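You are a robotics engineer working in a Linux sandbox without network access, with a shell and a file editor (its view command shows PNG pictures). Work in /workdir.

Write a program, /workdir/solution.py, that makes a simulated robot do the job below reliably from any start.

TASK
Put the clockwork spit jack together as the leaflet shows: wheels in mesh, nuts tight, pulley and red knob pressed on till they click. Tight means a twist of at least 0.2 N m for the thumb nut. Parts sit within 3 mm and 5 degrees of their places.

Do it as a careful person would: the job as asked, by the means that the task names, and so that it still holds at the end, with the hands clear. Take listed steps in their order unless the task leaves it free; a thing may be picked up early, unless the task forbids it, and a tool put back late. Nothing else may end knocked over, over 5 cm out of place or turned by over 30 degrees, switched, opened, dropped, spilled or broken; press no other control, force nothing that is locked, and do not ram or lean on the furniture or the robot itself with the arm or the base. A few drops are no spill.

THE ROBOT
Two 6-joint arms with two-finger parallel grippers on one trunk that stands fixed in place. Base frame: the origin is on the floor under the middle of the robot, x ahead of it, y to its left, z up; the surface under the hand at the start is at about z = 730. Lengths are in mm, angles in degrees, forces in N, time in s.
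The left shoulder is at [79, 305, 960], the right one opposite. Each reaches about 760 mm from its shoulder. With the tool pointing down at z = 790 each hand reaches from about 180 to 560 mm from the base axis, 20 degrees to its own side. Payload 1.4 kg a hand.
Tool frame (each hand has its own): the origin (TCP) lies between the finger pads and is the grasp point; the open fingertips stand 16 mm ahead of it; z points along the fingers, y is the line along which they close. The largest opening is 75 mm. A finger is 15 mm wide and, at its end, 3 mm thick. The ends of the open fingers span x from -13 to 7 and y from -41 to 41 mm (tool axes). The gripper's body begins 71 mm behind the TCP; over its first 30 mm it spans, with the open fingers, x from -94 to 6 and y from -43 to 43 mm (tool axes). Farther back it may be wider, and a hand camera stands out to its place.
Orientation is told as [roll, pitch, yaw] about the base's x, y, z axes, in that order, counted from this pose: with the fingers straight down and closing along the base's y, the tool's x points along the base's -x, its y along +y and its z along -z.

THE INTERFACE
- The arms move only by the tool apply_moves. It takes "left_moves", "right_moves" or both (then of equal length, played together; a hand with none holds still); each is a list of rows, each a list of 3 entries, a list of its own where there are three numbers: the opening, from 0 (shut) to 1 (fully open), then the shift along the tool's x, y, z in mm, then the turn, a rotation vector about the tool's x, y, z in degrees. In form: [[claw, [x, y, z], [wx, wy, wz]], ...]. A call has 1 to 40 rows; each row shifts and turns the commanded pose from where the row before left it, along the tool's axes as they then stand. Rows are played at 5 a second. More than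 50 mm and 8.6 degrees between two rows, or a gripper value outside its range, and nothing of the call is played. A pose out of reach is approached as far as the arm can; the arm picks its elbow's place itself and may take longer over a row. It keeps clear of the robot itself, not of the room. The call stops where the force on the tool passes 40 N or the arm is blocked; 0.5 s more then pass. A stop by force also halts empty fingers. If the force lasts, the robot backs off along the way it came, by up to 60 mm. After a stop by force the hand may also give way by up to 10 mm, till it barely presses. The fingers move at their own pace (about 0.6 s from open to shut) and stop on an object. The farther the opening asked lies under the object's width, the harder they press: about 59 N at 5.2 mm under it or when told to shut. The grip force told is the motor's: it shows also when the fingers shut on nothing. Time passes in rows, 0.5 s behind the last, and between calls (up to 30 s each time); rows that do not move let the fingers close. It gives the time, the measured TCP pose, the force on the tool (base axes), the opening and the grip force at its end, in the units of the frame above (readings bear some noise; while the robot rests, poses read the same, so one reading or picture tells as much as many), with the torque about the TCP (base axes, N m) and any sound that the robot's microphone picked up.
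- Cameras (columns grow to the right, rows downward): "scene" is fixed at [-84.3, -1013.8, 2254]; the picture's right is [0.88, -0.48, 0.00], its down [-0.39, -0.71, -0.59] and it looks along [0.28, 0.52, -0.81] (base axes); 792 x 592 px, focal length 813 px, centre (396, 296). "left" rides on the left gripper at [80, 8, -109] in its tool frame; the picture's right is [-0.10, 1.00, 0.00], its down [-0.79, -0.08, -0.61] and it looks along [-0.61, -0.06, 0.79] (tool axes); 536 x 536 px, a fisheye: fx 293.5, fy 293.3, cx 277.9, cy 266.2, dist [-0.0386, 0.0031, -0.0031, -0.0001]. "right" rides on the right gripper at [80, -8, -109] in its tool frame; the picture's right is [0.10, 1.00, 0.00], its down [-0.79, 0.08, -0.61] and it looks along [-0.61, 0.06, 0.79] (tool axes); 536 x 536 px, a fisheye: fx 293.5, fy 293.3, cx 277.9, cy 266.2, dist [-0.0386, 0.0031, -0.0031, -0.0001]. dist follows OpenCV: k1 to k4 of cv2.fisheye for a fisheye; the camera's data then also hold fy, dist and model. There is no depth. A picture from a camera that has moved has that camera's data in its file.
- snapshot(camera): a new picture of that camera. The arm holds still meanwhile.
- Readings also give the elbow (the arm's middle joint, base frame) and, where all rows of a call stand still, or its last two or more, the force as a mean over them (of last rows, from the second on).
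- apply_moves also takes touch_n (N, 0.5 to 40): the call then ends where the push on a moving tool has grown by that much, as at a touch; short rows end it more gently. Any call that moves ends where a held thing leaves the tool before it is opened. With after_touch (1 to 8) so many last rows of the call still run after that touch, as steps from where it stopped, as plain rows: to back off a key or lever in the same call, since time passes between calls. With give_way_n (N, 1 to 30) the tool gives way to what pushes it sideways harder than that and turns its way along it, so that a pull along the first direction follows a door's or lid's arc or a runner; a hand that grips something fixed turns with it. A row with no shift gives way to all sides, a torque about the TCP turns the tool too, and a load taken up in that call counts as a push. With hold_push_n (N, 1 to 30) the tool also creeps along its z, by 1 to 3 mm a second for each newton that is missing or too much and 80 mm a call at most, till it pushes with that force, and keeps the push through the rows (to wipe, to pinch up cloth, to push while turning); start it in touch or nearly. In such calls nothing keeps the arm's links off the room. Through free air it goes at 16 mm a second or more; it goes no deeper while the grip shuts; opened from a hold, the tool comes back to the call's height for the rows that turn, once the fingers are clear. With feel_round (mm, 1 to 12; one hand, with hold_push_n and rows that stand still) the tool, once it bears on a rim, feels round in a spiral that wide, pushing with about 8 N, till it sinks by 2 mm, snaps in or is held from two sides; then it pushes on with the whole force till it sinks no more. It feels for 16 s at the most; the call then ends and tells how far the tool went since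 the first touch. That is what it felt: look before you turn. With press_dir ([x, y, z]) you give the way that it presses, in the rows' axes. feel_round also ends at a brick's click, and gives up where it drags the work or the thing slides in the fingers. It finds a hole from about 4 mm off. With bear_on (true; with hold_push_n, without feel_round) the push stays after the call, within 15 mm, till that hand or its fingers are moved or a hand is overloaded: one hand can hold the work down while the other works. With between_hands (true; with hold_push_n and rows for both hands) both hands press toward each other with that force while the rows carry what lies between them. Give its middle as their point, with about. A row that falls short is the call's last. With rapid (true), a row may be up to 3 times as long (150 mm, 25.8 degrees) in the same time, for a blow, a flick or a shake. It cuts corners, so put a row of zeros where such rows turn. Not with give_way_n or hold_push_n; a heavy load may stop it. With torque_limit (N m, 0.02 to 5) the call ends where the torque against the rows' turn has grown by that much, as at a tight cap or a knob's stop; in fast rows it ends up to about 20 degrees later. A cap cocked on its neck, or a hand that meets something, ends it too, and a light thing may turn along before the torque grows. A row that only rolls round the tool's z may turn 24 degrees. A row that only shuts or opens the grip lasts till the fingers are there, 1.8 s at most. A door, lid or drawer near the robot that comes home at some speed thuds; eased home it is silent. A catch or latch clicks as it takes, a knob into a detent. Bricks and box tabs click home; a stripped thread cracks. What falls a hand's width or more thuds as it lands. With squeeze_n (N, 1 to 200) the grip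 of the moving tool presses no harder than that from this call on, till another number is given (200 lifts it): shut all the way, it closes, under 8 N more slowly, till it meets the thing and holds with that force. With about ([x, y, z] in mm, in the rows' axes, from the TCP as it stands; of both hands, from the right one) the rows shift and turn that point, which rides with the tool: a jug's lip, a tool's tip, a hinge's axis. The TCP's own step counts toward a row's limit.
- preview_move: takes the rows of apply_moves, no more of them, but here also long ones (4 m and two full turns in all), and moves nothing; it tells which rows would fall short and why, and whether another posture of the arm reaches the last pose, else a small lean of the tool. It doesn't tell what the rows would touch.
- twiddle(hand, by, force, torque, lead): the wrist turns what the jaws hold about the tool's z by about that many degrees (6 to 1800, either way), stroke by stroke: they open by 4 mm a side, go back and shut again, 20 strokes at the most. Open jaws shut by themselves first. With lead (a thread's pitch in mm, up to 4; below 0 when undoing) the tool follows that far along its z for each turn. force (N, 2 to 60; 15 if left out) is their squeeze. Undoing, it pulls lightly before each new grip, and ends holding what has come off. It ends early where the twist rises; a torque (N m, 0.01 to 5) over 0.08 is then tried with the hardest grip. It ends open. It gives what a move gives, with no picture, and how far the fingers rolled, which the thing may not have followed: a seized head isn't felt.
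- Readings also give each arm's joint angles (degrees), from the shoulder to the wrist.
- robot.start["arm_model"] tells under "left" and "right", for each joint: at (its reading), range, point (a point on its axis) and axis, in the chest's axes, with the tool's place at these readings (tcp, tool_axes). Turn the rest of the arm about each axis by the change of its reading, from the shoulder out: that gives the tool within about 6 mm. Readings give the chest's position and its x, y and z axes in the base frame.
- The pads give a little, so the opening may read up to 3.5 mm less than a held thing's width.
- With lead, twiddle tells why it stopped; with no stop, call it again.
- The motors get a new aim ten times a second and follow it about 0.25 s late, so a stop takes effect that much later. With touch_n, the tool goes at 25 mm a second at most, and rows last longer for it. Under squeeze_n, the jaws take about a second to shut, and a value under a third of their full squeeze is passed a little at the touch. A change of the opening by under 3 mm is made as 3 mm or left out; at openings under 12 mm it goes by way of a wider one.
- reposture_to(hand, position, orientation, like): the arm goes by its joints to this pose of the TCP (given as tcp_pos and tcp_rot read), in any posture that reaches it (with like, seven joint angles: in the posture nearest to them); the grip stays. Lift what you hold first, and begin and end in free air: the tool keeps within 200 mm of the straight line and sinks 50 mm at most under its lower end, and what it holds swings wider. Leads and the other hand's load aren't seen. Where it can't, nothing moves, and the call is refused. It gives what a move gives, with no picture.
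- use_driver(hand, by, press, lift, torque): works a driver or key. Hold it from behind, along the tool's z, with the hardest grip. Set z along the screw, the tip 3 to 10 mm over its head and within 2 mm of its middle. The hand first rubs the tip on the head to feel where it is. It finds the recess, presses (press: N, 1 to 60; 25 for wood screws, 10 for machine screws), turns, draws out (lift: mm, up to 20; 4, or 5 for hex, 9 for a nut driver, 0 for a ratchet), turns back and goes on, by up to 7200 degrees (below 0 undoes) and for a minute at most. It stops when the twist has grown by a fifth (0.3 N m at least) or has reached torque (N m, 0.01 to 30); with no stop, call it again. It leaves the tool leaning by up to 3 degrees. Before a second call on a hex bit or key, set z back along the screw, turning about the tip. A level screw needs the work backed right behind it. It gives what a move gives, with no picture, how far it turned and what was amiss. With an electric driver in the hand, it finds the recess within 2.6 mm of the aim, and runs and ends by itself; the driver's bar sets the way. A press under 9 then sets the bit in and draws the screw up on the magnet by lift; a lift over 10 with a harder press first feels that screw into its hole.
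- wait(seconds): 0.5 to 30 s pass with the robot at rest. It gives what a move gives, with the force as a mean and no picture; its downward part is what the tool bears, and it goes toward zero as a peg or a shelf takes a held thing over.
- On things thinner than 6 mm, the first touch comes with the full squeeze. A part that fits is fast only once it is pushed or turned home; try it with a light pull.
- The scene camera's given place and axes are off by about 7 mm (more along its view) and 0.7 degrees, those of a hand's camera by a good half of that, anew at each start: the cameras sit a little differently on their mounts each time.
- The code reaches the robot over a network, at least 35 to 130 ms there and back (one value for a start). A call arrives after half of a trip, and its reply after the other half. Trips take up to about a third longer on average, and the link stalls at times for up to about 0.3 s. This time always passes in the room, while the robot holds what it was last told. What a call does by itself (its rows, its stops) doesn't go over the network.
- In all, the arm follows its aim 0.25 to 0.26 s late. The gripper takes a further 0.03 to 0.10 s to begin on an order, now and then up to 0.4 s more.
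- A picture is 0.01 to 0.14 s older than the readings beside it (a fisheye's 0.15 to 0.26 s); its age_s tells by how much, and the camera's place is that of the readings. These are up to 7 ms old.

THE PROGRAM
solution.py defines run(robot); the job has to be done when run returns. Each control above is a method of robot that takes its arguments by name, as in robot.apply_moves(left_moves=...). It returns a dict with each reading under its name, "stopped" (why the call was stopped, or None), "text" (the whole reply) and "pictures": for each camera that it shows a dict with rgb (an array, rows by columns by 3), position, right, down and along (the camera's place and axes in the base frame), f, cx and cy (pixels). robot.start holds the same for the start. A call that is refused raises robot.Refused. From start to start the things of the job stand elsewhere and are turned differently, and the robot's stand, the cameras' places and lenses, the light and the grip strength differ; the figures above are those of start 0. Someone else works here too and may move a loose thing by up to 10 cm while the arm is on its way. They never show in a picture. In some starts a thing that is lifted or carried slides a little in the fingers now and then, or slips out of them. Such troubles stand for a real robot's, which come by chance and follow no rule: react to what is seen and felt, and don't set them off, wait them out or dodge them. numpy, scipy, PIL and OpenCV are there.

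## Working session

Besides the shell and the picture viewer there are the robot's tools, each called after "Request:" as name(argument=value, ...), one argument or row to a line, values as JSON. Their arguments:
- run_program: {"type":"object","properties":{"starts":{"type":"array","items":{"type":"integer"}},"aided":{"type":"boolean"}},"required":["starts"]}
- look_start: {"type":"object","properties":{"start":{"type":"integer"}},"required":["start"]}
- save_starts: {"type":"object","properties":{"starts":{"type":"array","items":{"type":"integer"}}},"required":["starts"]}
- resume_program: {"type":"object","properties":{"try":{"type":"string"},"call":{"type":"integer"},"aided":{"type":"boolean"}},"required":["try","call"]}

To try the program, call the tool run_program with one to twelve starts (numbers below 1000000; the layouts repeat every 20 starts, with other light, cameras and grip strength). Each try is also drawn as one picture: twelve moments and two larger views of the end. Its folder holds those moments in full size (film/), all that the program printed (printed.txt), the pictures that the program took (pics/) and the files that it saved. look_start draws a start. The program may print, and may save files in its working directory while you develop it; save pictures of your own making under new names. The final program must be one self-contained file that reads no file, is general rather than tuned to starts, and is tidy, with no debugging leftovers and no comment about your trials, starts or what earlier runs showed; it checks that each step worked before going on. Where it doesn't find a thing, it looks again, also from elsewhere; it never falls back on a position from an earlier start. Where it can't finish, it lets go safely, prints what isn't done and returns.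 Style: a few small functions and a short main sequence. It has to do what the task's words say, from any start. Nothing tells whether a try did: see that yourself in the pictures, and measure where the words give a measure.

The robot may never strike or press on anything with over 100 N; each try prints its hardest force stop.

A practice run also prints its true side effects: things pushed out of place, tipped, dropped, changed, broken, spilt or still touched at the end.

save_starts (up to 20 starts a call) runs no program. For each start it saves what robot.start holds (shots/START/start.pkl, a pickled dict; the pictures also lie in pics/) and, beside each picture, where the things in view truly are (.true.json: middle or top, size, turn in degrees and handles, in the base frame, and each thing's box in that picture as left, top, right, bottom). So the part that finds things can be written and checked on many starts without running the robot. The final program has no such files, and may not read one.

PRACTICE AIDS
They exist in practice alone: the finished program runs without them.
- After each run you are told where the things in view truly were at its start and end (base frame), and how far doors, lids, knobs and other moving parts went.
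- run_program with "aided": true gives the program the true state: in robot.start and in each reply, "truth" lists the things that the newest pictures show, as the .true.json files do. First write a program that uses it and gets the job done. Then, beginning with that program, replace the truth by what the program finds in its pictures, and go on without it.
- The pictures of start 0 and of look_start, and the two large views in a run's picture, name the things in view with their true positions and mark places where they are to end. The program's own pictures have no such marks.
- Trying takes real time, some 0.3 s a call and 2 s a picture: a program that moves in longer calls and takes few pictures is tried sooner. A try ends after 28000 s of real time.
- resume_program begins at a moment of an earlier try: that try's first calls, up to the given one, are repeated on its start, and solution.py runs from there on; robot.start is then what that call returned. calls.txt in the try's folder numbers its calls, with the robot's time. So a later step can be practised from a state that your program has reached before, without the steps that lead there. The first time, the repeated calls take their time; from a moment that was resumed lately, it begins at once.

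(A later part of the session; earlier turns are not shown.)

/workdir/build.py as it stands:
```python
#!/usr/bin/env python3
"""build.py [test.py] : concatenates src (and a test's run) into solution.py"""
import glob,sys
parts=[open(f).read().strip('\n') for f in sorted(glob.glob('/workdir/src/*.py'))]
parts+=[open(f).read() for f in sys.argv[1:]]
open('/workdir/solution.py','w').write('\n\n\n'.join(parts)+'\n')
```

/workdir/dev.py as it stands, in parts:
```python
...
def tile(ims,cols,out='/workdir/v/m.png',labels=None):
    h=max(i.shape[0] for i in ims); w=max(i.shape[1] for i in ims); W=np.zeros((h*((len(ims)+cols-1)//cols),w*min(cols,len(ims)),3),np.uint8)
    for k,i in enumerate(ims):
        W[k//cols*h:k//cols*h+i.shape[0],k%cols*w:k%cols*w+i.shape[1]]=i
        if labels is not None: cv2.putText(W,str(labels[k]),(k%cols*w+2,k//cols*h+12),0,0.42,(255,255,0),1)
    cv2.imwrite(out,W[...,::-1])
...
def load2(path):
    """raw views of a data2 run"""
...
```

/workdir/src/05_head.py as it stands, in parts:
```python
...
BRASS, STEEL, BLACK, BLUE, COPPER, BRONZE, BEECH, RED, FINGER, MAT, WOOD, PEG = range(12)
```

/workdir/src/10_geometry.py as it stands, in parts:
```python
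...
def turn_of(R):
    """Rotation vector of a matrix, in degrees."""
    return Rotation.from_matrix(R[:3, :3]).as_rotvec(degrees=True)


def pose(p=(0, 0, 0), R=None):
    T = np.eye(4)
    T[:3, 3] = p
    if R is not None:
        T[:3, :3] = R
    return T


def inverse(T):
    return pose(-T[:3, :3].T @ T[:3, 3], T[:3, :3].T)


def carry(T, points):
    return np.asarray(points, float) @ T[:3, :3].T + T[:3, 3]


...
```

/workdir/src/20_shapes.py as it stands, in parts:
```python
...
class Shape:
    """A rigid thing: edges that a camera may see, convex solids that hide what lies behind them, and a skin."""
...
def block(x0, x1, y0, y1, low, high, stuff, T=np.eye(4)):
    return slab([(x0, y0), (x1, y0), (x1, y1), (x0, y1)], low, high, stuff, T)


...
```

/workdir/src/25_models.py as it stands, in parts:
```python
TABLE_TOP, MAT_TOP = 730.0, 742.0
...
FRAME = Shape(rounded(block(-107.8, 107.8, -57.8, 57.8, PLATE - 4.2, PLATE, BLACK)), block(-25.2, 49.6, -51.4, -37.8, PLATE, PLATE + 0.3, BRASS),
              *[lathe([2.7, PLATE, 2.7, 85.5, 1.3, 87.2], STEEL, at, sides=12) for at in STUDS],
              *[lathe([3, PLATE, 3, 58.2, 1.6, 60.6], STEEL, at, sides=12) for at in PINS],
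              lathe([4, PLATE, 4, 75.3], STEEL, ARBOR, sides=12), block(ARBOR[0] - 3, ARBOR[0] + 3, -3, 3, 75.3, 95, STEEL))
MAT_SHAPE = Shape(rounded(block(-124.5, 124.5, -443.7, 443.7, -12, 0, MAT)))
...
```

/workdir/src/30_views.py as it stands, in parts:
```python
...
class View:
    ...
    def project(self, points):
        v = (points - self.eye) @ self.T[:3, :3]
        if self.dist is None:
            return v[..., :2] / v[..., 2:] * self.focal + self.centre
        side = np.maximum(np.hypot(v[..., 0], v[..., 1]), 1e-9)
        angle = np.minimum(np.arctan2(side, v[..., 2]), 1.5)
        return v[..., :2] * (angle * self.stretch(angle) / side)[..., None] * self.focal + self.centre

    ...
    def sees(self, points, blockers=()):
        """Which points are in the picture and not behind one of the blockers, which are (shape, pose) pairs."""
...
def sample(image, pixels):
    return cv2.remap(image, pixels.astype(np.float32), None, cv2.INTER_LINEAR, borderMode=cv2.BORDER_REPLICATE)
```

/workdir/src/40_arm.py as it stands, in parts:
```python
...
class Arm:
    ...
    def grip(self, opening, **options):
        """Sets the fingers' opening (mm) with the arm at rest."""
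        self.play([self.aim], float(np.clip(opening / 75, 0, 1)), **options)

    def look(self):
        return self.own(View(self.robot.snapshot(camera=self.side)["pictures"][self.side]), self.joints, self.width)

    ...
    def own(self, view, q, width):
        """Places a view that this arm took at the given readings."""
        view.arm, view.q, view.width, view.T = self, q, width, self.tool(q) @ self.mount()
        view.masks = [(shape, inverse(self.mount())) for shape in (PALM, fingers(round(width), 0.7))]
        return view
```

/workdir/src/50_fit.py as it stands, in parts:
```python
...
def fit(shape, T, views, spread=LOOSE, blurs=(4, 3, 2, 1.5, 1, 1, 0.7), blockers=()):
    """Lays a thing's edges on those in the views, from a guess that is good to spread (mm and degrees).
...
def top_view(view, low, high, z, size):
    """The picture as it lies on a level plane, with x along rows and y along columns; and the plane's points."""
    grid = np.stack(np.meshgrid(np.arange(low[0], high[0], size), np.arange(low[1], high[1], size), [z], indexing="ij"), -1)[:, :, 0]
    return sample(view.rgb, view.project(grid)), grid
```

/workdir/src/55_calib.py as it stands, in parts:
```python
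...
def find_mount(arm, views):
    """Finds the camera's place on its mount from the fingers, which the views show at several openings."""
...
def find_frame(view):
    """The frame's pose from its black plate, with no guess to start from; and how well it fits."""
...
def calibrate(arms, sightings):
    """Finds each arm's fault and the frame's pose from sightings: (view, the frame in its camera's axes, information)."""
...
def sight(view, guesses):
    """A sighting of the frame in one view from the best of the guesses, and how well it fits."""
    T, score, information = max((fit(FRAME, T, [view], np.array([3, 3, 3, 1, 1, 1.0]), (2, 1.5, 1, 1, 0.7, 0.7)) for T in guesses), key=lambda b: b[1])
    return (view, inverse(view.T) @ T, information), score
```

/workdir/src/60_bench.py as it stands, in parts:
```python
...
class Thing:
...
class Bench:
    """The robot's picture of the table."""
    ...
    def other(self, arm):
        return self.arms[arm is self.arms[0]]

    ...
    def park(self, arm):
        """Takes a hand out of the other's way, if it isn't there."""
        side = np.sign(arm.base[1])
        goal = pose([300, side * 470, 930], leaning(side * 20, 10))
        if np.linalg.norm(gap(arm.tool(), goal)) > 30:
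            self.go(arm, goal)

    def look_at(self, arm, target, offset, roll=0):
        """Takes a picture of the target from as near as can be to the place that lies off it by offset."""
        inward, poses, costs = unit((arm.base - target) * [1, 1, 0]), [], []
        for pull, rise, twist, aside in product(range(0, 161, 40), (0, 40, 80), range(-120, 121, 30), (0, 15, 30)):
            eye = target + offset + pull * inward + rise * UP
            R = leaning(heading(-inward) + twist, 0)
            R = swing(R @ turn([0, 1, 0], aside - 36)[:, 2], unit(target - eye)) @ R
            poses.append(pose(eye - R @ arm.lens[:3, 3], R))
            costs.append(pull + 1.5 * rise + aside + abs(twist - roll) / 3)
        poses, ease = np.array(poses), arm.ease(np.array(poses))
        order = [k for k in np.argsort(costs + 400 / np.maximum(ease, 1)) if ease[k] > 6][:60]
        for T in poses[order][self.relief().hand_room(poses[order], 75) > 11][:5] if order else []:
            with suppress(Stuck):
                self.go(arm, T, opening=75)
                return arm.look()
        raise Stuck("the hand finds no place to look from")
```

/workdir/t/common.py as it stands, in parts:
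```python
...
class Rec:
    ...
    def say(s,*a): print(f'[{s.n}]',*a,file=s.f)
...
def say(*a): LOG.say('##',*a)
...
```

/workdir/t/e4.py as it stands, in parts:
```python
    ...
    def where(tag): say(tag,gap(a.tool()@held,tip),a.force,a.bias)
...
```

View /workdir/v/m.png

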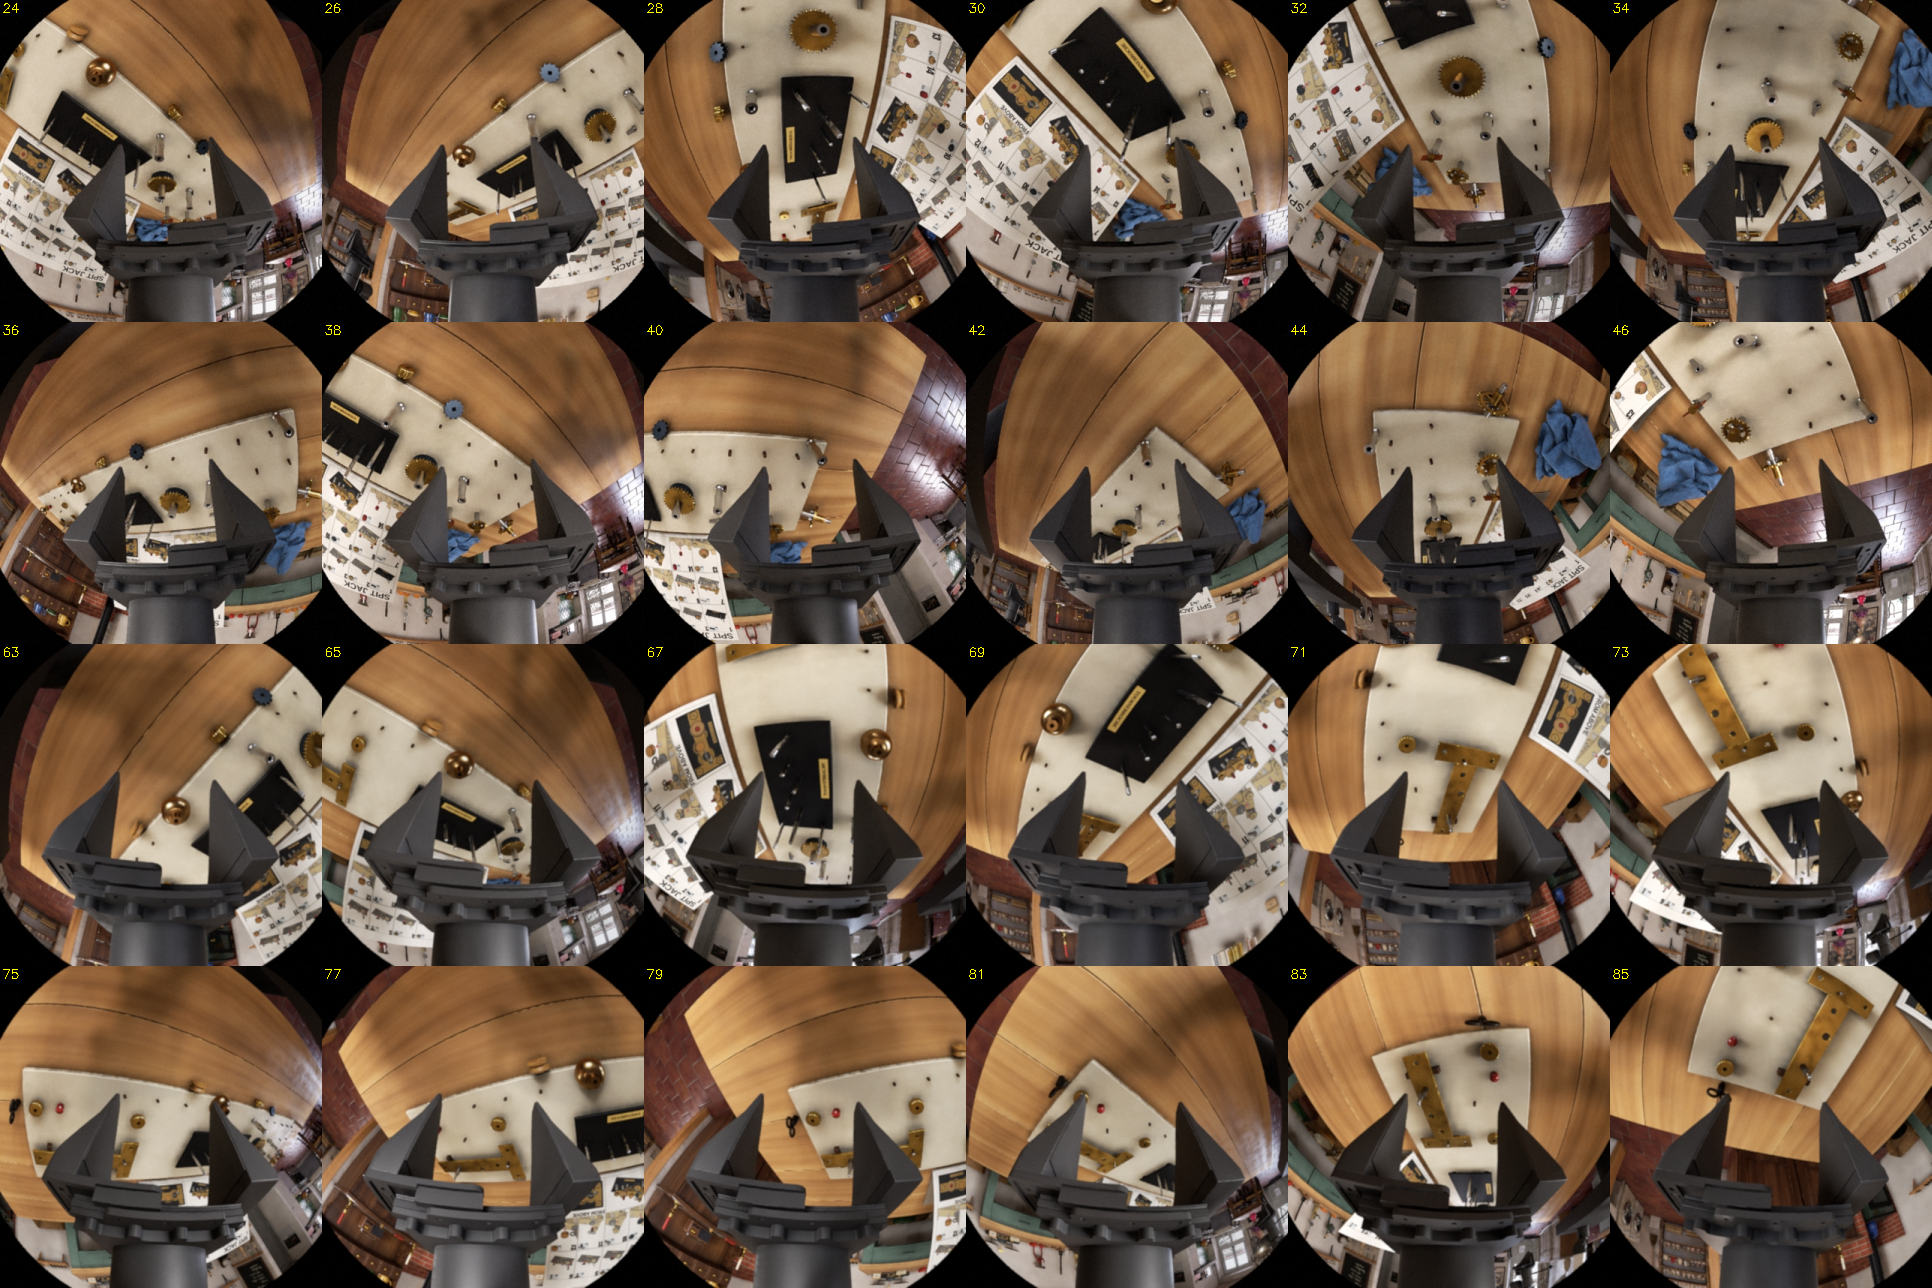

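```bash
cd /workdir && cat >> dev.py <<'EOF'
def calib2(path):
    st,log,A=load2(path)
    for side,a in A.items(): find_mount(a,[l['v'] for l in log if l['tag']=='claw' and l['side']==side])
    S=[]; V=[l['v'] for l in log if l['tag']=='frame']
    for v in V:
        v.arm.own(v,v.q,v.width); T,sc,H=find_frame(v)
        if sc>.45: S.append((v,inverse(v.T)@T,H))
    for it in range(3):
        F,m,sd=calibrate(list(A.values()),S); old={s[0]:s[1] for s in S}; R=[sight(v.arm.own(v,v.q,v.width),[F]+([v.T@old[v]] if v in old else [])) for v in V]; S=[r[0] for r in R if r[1]>.45]
    F,m,sd=calibrate(list(A.values()),S); print(m,np.array([r[1] for r in R]),sd)
    for l in log: A[l['side']].own(l['v'],l['q'],l['width'])
    return st,log,A,F
EOF
cat > _t.py <<'EOF'
from dev import *
ims=[]
for r in ('025_start5','025_start0','025_start7'):
    t=time.time(); st,log,A,F=calib2('runs/'+r); print(time.time()-t)
    P=[]
    for l in log:
        if l['tag']=='claw': continue
        v=l['v']; im,g=top_view(v,F[:2,3]-[240,640],F[:2,3]+[190,640],742,1.0); g=g[::4,::4]
        ok=v.sees(g.reshape(-1,3)).reshape(g.shape[:2])&(np.linalg.norm(g-v.eye,axis=2)<380); ok=cv2.resize(cv2.erode(ok.astype(np.uint8),np.ones((3,3))),im.shape[1::-1],interpolation=0)>0
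        P.append(np.where(ok[...,None],im.astype(np.float32),np.nan))
    ims.append(np.nan_to_num(np.nanmedian(P,0)).astype(np.uint8)[::-1,::-1]); print(time.time()-t)
tile(ims,1)
EOF
python3 _t.py 2>&1 | grep -v -i warn
```

```text
  ims.append(np.nan_to_num(np.nanmedian(P,0)).astype(np.uint8)[::-1,::-1]); print(time.time()-t)
[ 2.24  3.02  1.97  5.58  4.12  1.19 10.35  5.8  10.89 29.26  9.17 13.44] [0.66 0.67 0.65 0.66 0.66 0.66 0.57 0.59 0.57 0.58 0.57 0.62] [0.15 0.24 0.44 0.27 0.13 0.31 0.29 0.4  0.57 0.09 0.09 0.23 0.16 0.26 0.44 0.3  0.15 0.35 0.42 0.45 0.72 0.13 0.13 0.27 1.   1.63 0.24]
2.7905638217926025
7.244380474090576
[13.95 68.55 18.47 36.84  5.84 27.91  1.08  2.98  4.22  5.14  3.82 12.11] [0.71 0.69 0.72 0.73 0.71 0.75 0.67 0.67 0.69 0.66 0.68 0.71] [0.15 0.25 0.5  0.32 0.1  0.33 0.4  0.54 0.87 0.11 0.09 0.3  0.17 0.27 0.44 0.26 0.11 0.32 0.28 0.43 0.53 0.1  0.1  0.23 1.03 1.48 0.2 ]
2.776777505874634
6.6983819007873535
[   5.18    4.15    5.82    2.9     4.74    6.91    0.99    5.51    1.49 3029.97    1.34    1.7 ] [0.67 0.6  0.61 0.7  0.69 0.68 0.62 0.61 0.61 0.63 0.6  0.62] [0.13 0.26 0.43 0.27 0.14 0.3  0.26 0.41 0.54 0.08 0.08 0.23 0.15 0.26 0.48 0.3  0.14 0.33 0.31 0.42 0.65 0.09 0.09 0.23 0.91 1.65 0.23]
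2.723782777786255
6.725191593170166
```

View /workdir/v/m.png

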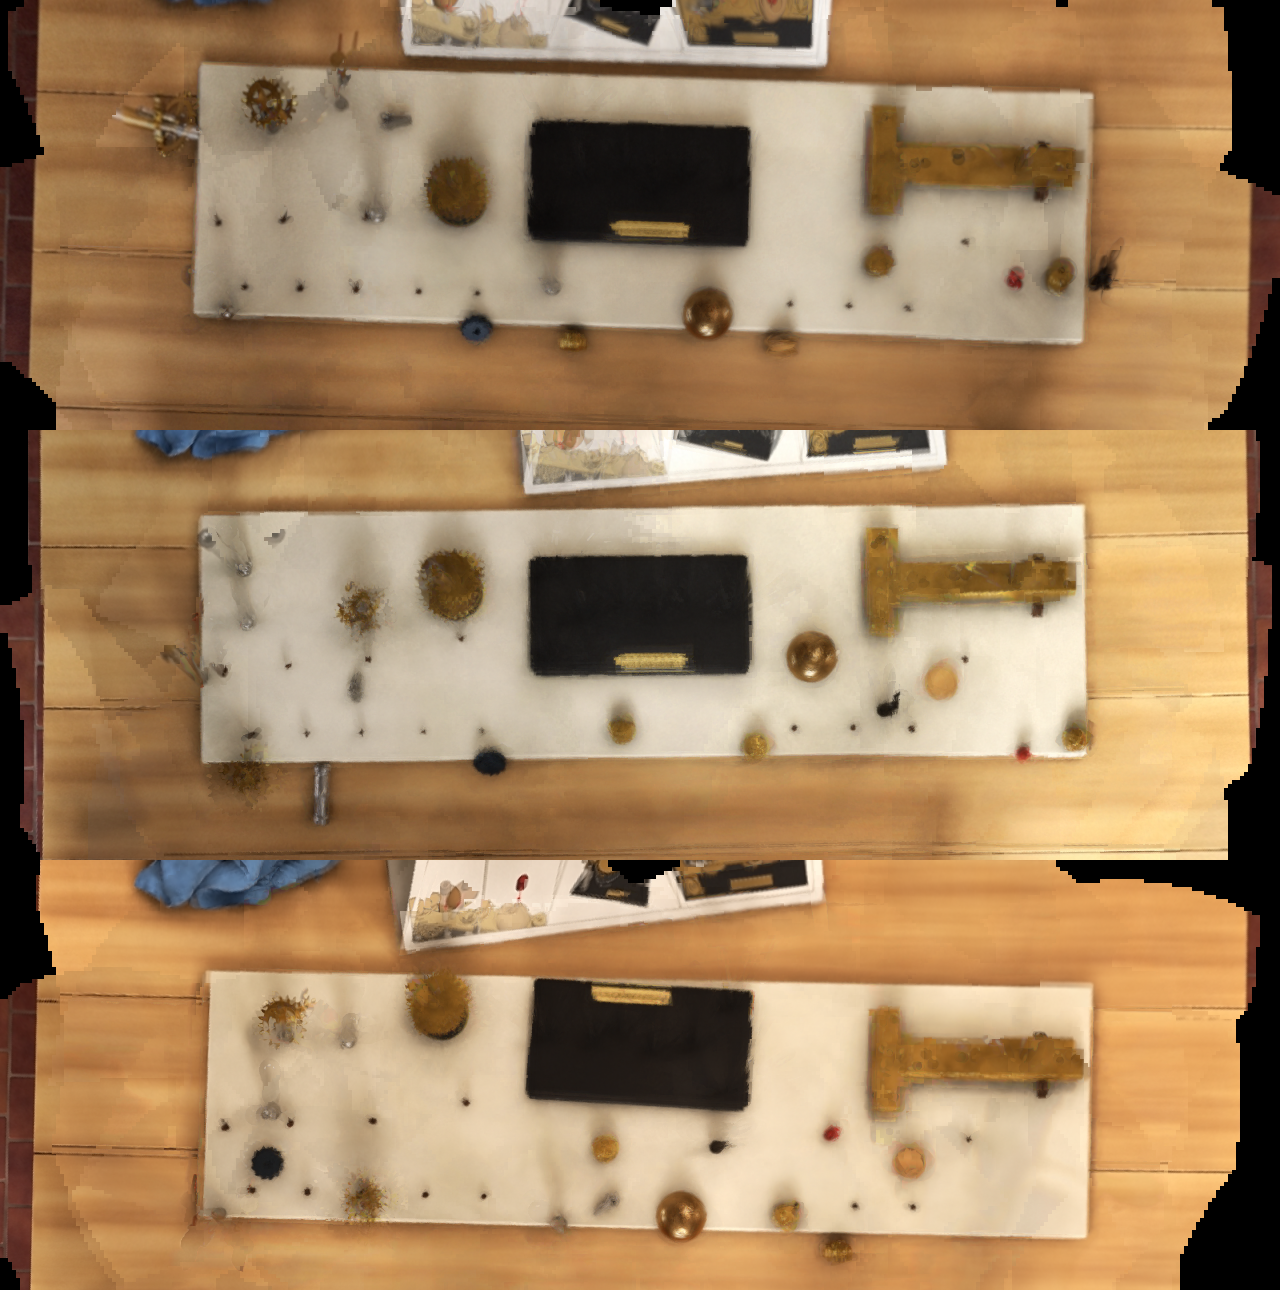

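```bash
cd /workdir && python3 - <<'EOF'
s=open('src/60_bench.py').read()
s=s.replace("(0, 15, 30)):","(5, 20, 35)):").replace("costs.append(pull + 1.5 * rise + aside + abs(twist - roll) / 3)","costs.append(pull + 1.5 * rise + abs(aside - 20) + abs(twist - roll) / 3)")
open('src/60_bench.py','w').write(s)
EOF
cat >> src/55_calib.py <<'EOF'


def find_mat(views):
    """The mat's pose from its pale top."""
    votes = 0
    for view in views:
        picture, grid = top_view(view, (250, -700), (850, 700), MAT_TOP, 5.0)
        shown = view.sees(grid.reshape(-1, 3)).reshape(grid.shape[:2])
        paleness = picture[..., 2] / (picture[..., 0] + 20.0)
        wood, pale = np.percentile(paleness[shown], [25, 85])
        votes = votes + shown * np.sign(paleness - (wood + pale) / 2) * (picture.max(2) > 70)
    inner, outer = (cv2.boxFilter(np.sign(votes), -1, size, normalize=False) for size in ((177, 49), (183, 55)))
    T = pose(grid.reshape(-1, 3)[(4 * inner - 3 * outer).argmax()])
    return fit(MAT_SHAPE, T, views, np.array([10, 10, 0.01, 0.01, 0.01, 2]), (8, 6, 5, 4, 3, 2, 2, 1.5))
EOF
cat > _t.py <<'EOF'
from dev import *
ims=[]
for r in ('025_start5','025_start0','025_start7'):
    st,log,A,F=calib2('runs/'+r)
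    V=[l['v'] for l in log if l['tag']=='frame']
    t=time.time(); M,sc,H=find_mat(V); print(M[:3,3],turn_of(M),sc,time.time()-t)
    M2,sc,H=find_mat([l['v'] for l in log if l['tag']=='survey']); print(M2[:3,3],turn_of(M2),sc)
    for side in ('left','right'):
      o=[]
      for l in log:
        v=l['v']
        if l['side']!=side or l['tag']=='claw': continue
        P=carry(M,np.c_[np.random.uniform(-110,110,2000),np.random.uniform(-430,430,2000),np.zeros(2000)]); P=P[v.sees(P,[(FRAME,F)])]
        o.append(np.median(sample(v.rgb,v.project(P)[None])[0],0))
      print(np.array(o).T.astype(int))
EOF
python3 _t.py 2>&1 | grep -v -i warn
```

```text
[ 2.24  3.02  1.97  5.58  4.12  1.19 10.35  5.8  10.89 29.26  9.17 13.44] [0.66 0.67 0.65 0.66 0.66 0.66 0.57 0.59 0.57 0.58 0.57 0.62] [0.15 0.24 0.44 0.27 0.13 0.31 0.29 0.4  0.57 0.09 0.09 0.23 0.16 0.26 0.44 0.3  0.15 0.35 0.42 0.45 0.72 0.13 0.13 0.27 1.   1.63 0.24]
[548.56 -38.98 742.  ] [-0.   -0.   -1.74] 0.7765550603641322 0.2388932704925537
[548.21 -40.82 742.  ] [ 0.   -0.   -1.83] 0.6905558829215429
[[180 179 195 196 183 196 185 183 177 177 156 153 183 187 184 171 167 191]
 [164 162 179 180 165 179 168 167 161 161 141 136 166 169 166 156 151 173]
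 [139 137 153 154 139 152 142 142 137 137 120 114 142 144 140 133 128 147]]
[[175 179 172 209 190 202 180 174 193 185 196 199 184 179 187 182 172 163]
 [159 166 159 194 175 186 167 163 179 171 182 183 172 165 172 168 156 147]
 [137 142 137 168 150 158 143 140 156 146 156 156 150 141 148 143 132 124]]
[13.95 68.55 18.47 36.84  5.84 27.91  1.08  2.98  4.22  5.14  3.82 12.11] [0.71 0.69 0.72 0.73 0.71 0.75 0.67 0.67 0.69 0.66 0.68 0.71] [0.15 0.25 0.5  0.32 0.1  0.33 0.4  0.54 0.87 0.11 0.09 0.3  0.17 0.27 0.44 0.26 0.11 0.32 0.28 0.43 0.53 0.1  0.1  0.23 1.03 1.48 0.2 ]
[ 484.9  -119.02  742.  ] [ 0.   -0.    0.75] 0.7341322143965985 0.2637472152709961
[ 484.07 -120.55  742.  ] [-0.    0.    0.53] 0.6223557017059206
[[195 192 186 210 209 201 191 207 198 186 176 201 193 209 196 207 183 193]
 [183 179 172 196 195 187 178 194 184 174 163 188 180 194 183 193 170 180]
 [163 157 149 175 174 165 155 172 163 153 139 168 161 172 161 172 152 161]]
[[225 209 229 234 237 236 232 237 232 220 191 213 233 205 224 230 221 240]
 [211 197 216 220 223 223 218 224 219 206 177 197 220 192 210 215 208 223]
 [185 171 190 193 195 195 189 196 192 179 148 170 196 163 182 185 180 193]]
[   5.18    4.15    5.82    2.9     4.74    6.91    0.99    5.51    1.49 3029.97    1.34    1.7 ] [0.67 0.6  0.61 0.7  0.69 0.68 0.62 0.61 0.61 0.63 0.6  0.62] [0.13 0.26 0.43 0.27 0.14 0.3  0.26 0.41 0.54 0.08 0.08 0.23 0.15 0.26 0.48 0.3  0.14 0.33 0.31 0.42 0.65 0.09 0.09 0.23 0.91 1.65 0.23]
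[579.92 -97.33 742.  ] [-0.   -0.   -1.31] 0.7468935630229356 0.21882390975952148
[580.44 -92.05 742.  ] [-0.01  0.   -1.35] 0.6755845499671898
[[221 207 215 196 221 207 227 224 210 212 215 203 208 203 224 186 228 215]
 [196 184 191 173 196 184 202 199 186 188 190 177 184 179 199 163 201 190]
 [160 148 158 140 160 150 165 163 153 153 154 143 149 145 163 132 164 154]]
[[229 251 229 250 231 237 225 253 240 228 217 216 204 235 212 246 219 224]
 [206 224 204 226 208 213 202 227 216 203 192 192 182 211 187 222 192 197]
 [172 183 165 185 172 177 165 188 180 168 154 154 149 174 150 183 153 157]]
```

```bash
cd /workdir && cat > t/data2.py <<'EOF'
def run(robot):
    B=Bench(Rec(robot)); log=[]
    B.things.append(Thing(Shape(block(250,700,-700,700,730,840,MAT)),pose()))
    def rec(tag,v):
        log.append(dict(tag=tag,side=v.arm.side,q=v.q,width=v.width,n=LOG.n,truth=LOG.truth)); return v
    V=[]
    for a in B.arms:
        s=np.sign(a.base[1]); v=rec('claw',B.look_at(a,np.array([540,s*60,742]),np.array([-170,s*120,290]))); a.grip(15); v2=rec('claw',a.look()); find_mount(a,[v,v2]); V.append(a.own(v,v.q,v.width))
    F,sc,_=max((find_frame(v) for v in V),key=lambda b:b[1]); say('frame',sc,F[:3,3]); c=F[:3,3]; V=[]
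    for a in B.arms:
        s=np.sign(a.base[1]); B.park(B.other(a))
        for off,roll in [((-120,120,250),-60),((-220,0,200),0),((-100,-60,260),60),((-40,200,230),60),((-200,150,330),-30),((-60,40,240),-90)]:
            try: V.append(rec('frame',B.look_at(a,c+[0,0,20],np.array(off)*[1,s,1],roll*s)))
            except Stuck as e: say(e)
    S=[]
    for v in V:
        T,sc,H=find_frame(v.arm.own(v,v.q,v.width))
        if sc>.45: S.append((v,inverse(v.T)@T,H))
    F,m,sd=calibrate(B.arms,S); say('calib',m); B.mat.T,sc,_=find_mat([v.arm.own(v,v.q,v.width) for v in V]); c=B.mat.T[:3,3]; say('mat',c,sc)
    for a in B.arms[::-1]:
        s=np.sign(a.base[1]); B.park(B.other(a))
        for k,(y,x) in enumerate([(70,-100),(70,60),(250,60),(250,-100),(430,-100),(430,60)]):
            for dy in (-100,100)[::1-2*(k%2)]:
                try: rec('survey',B.look_at(a,np.array([c[0]+x,c[1]+s*y,742]),np.array([-60 if dy*x>0 else 20,s*dy,215])))
                except Stuck as e: say(e)
    st={k:v for k,v in robot.start.items()}
    pickle.dump((st,log),open('log2.pkl','wb'))
EOF
python3 build.py t/common.py t/data2.py
```

```text
(no output)
```

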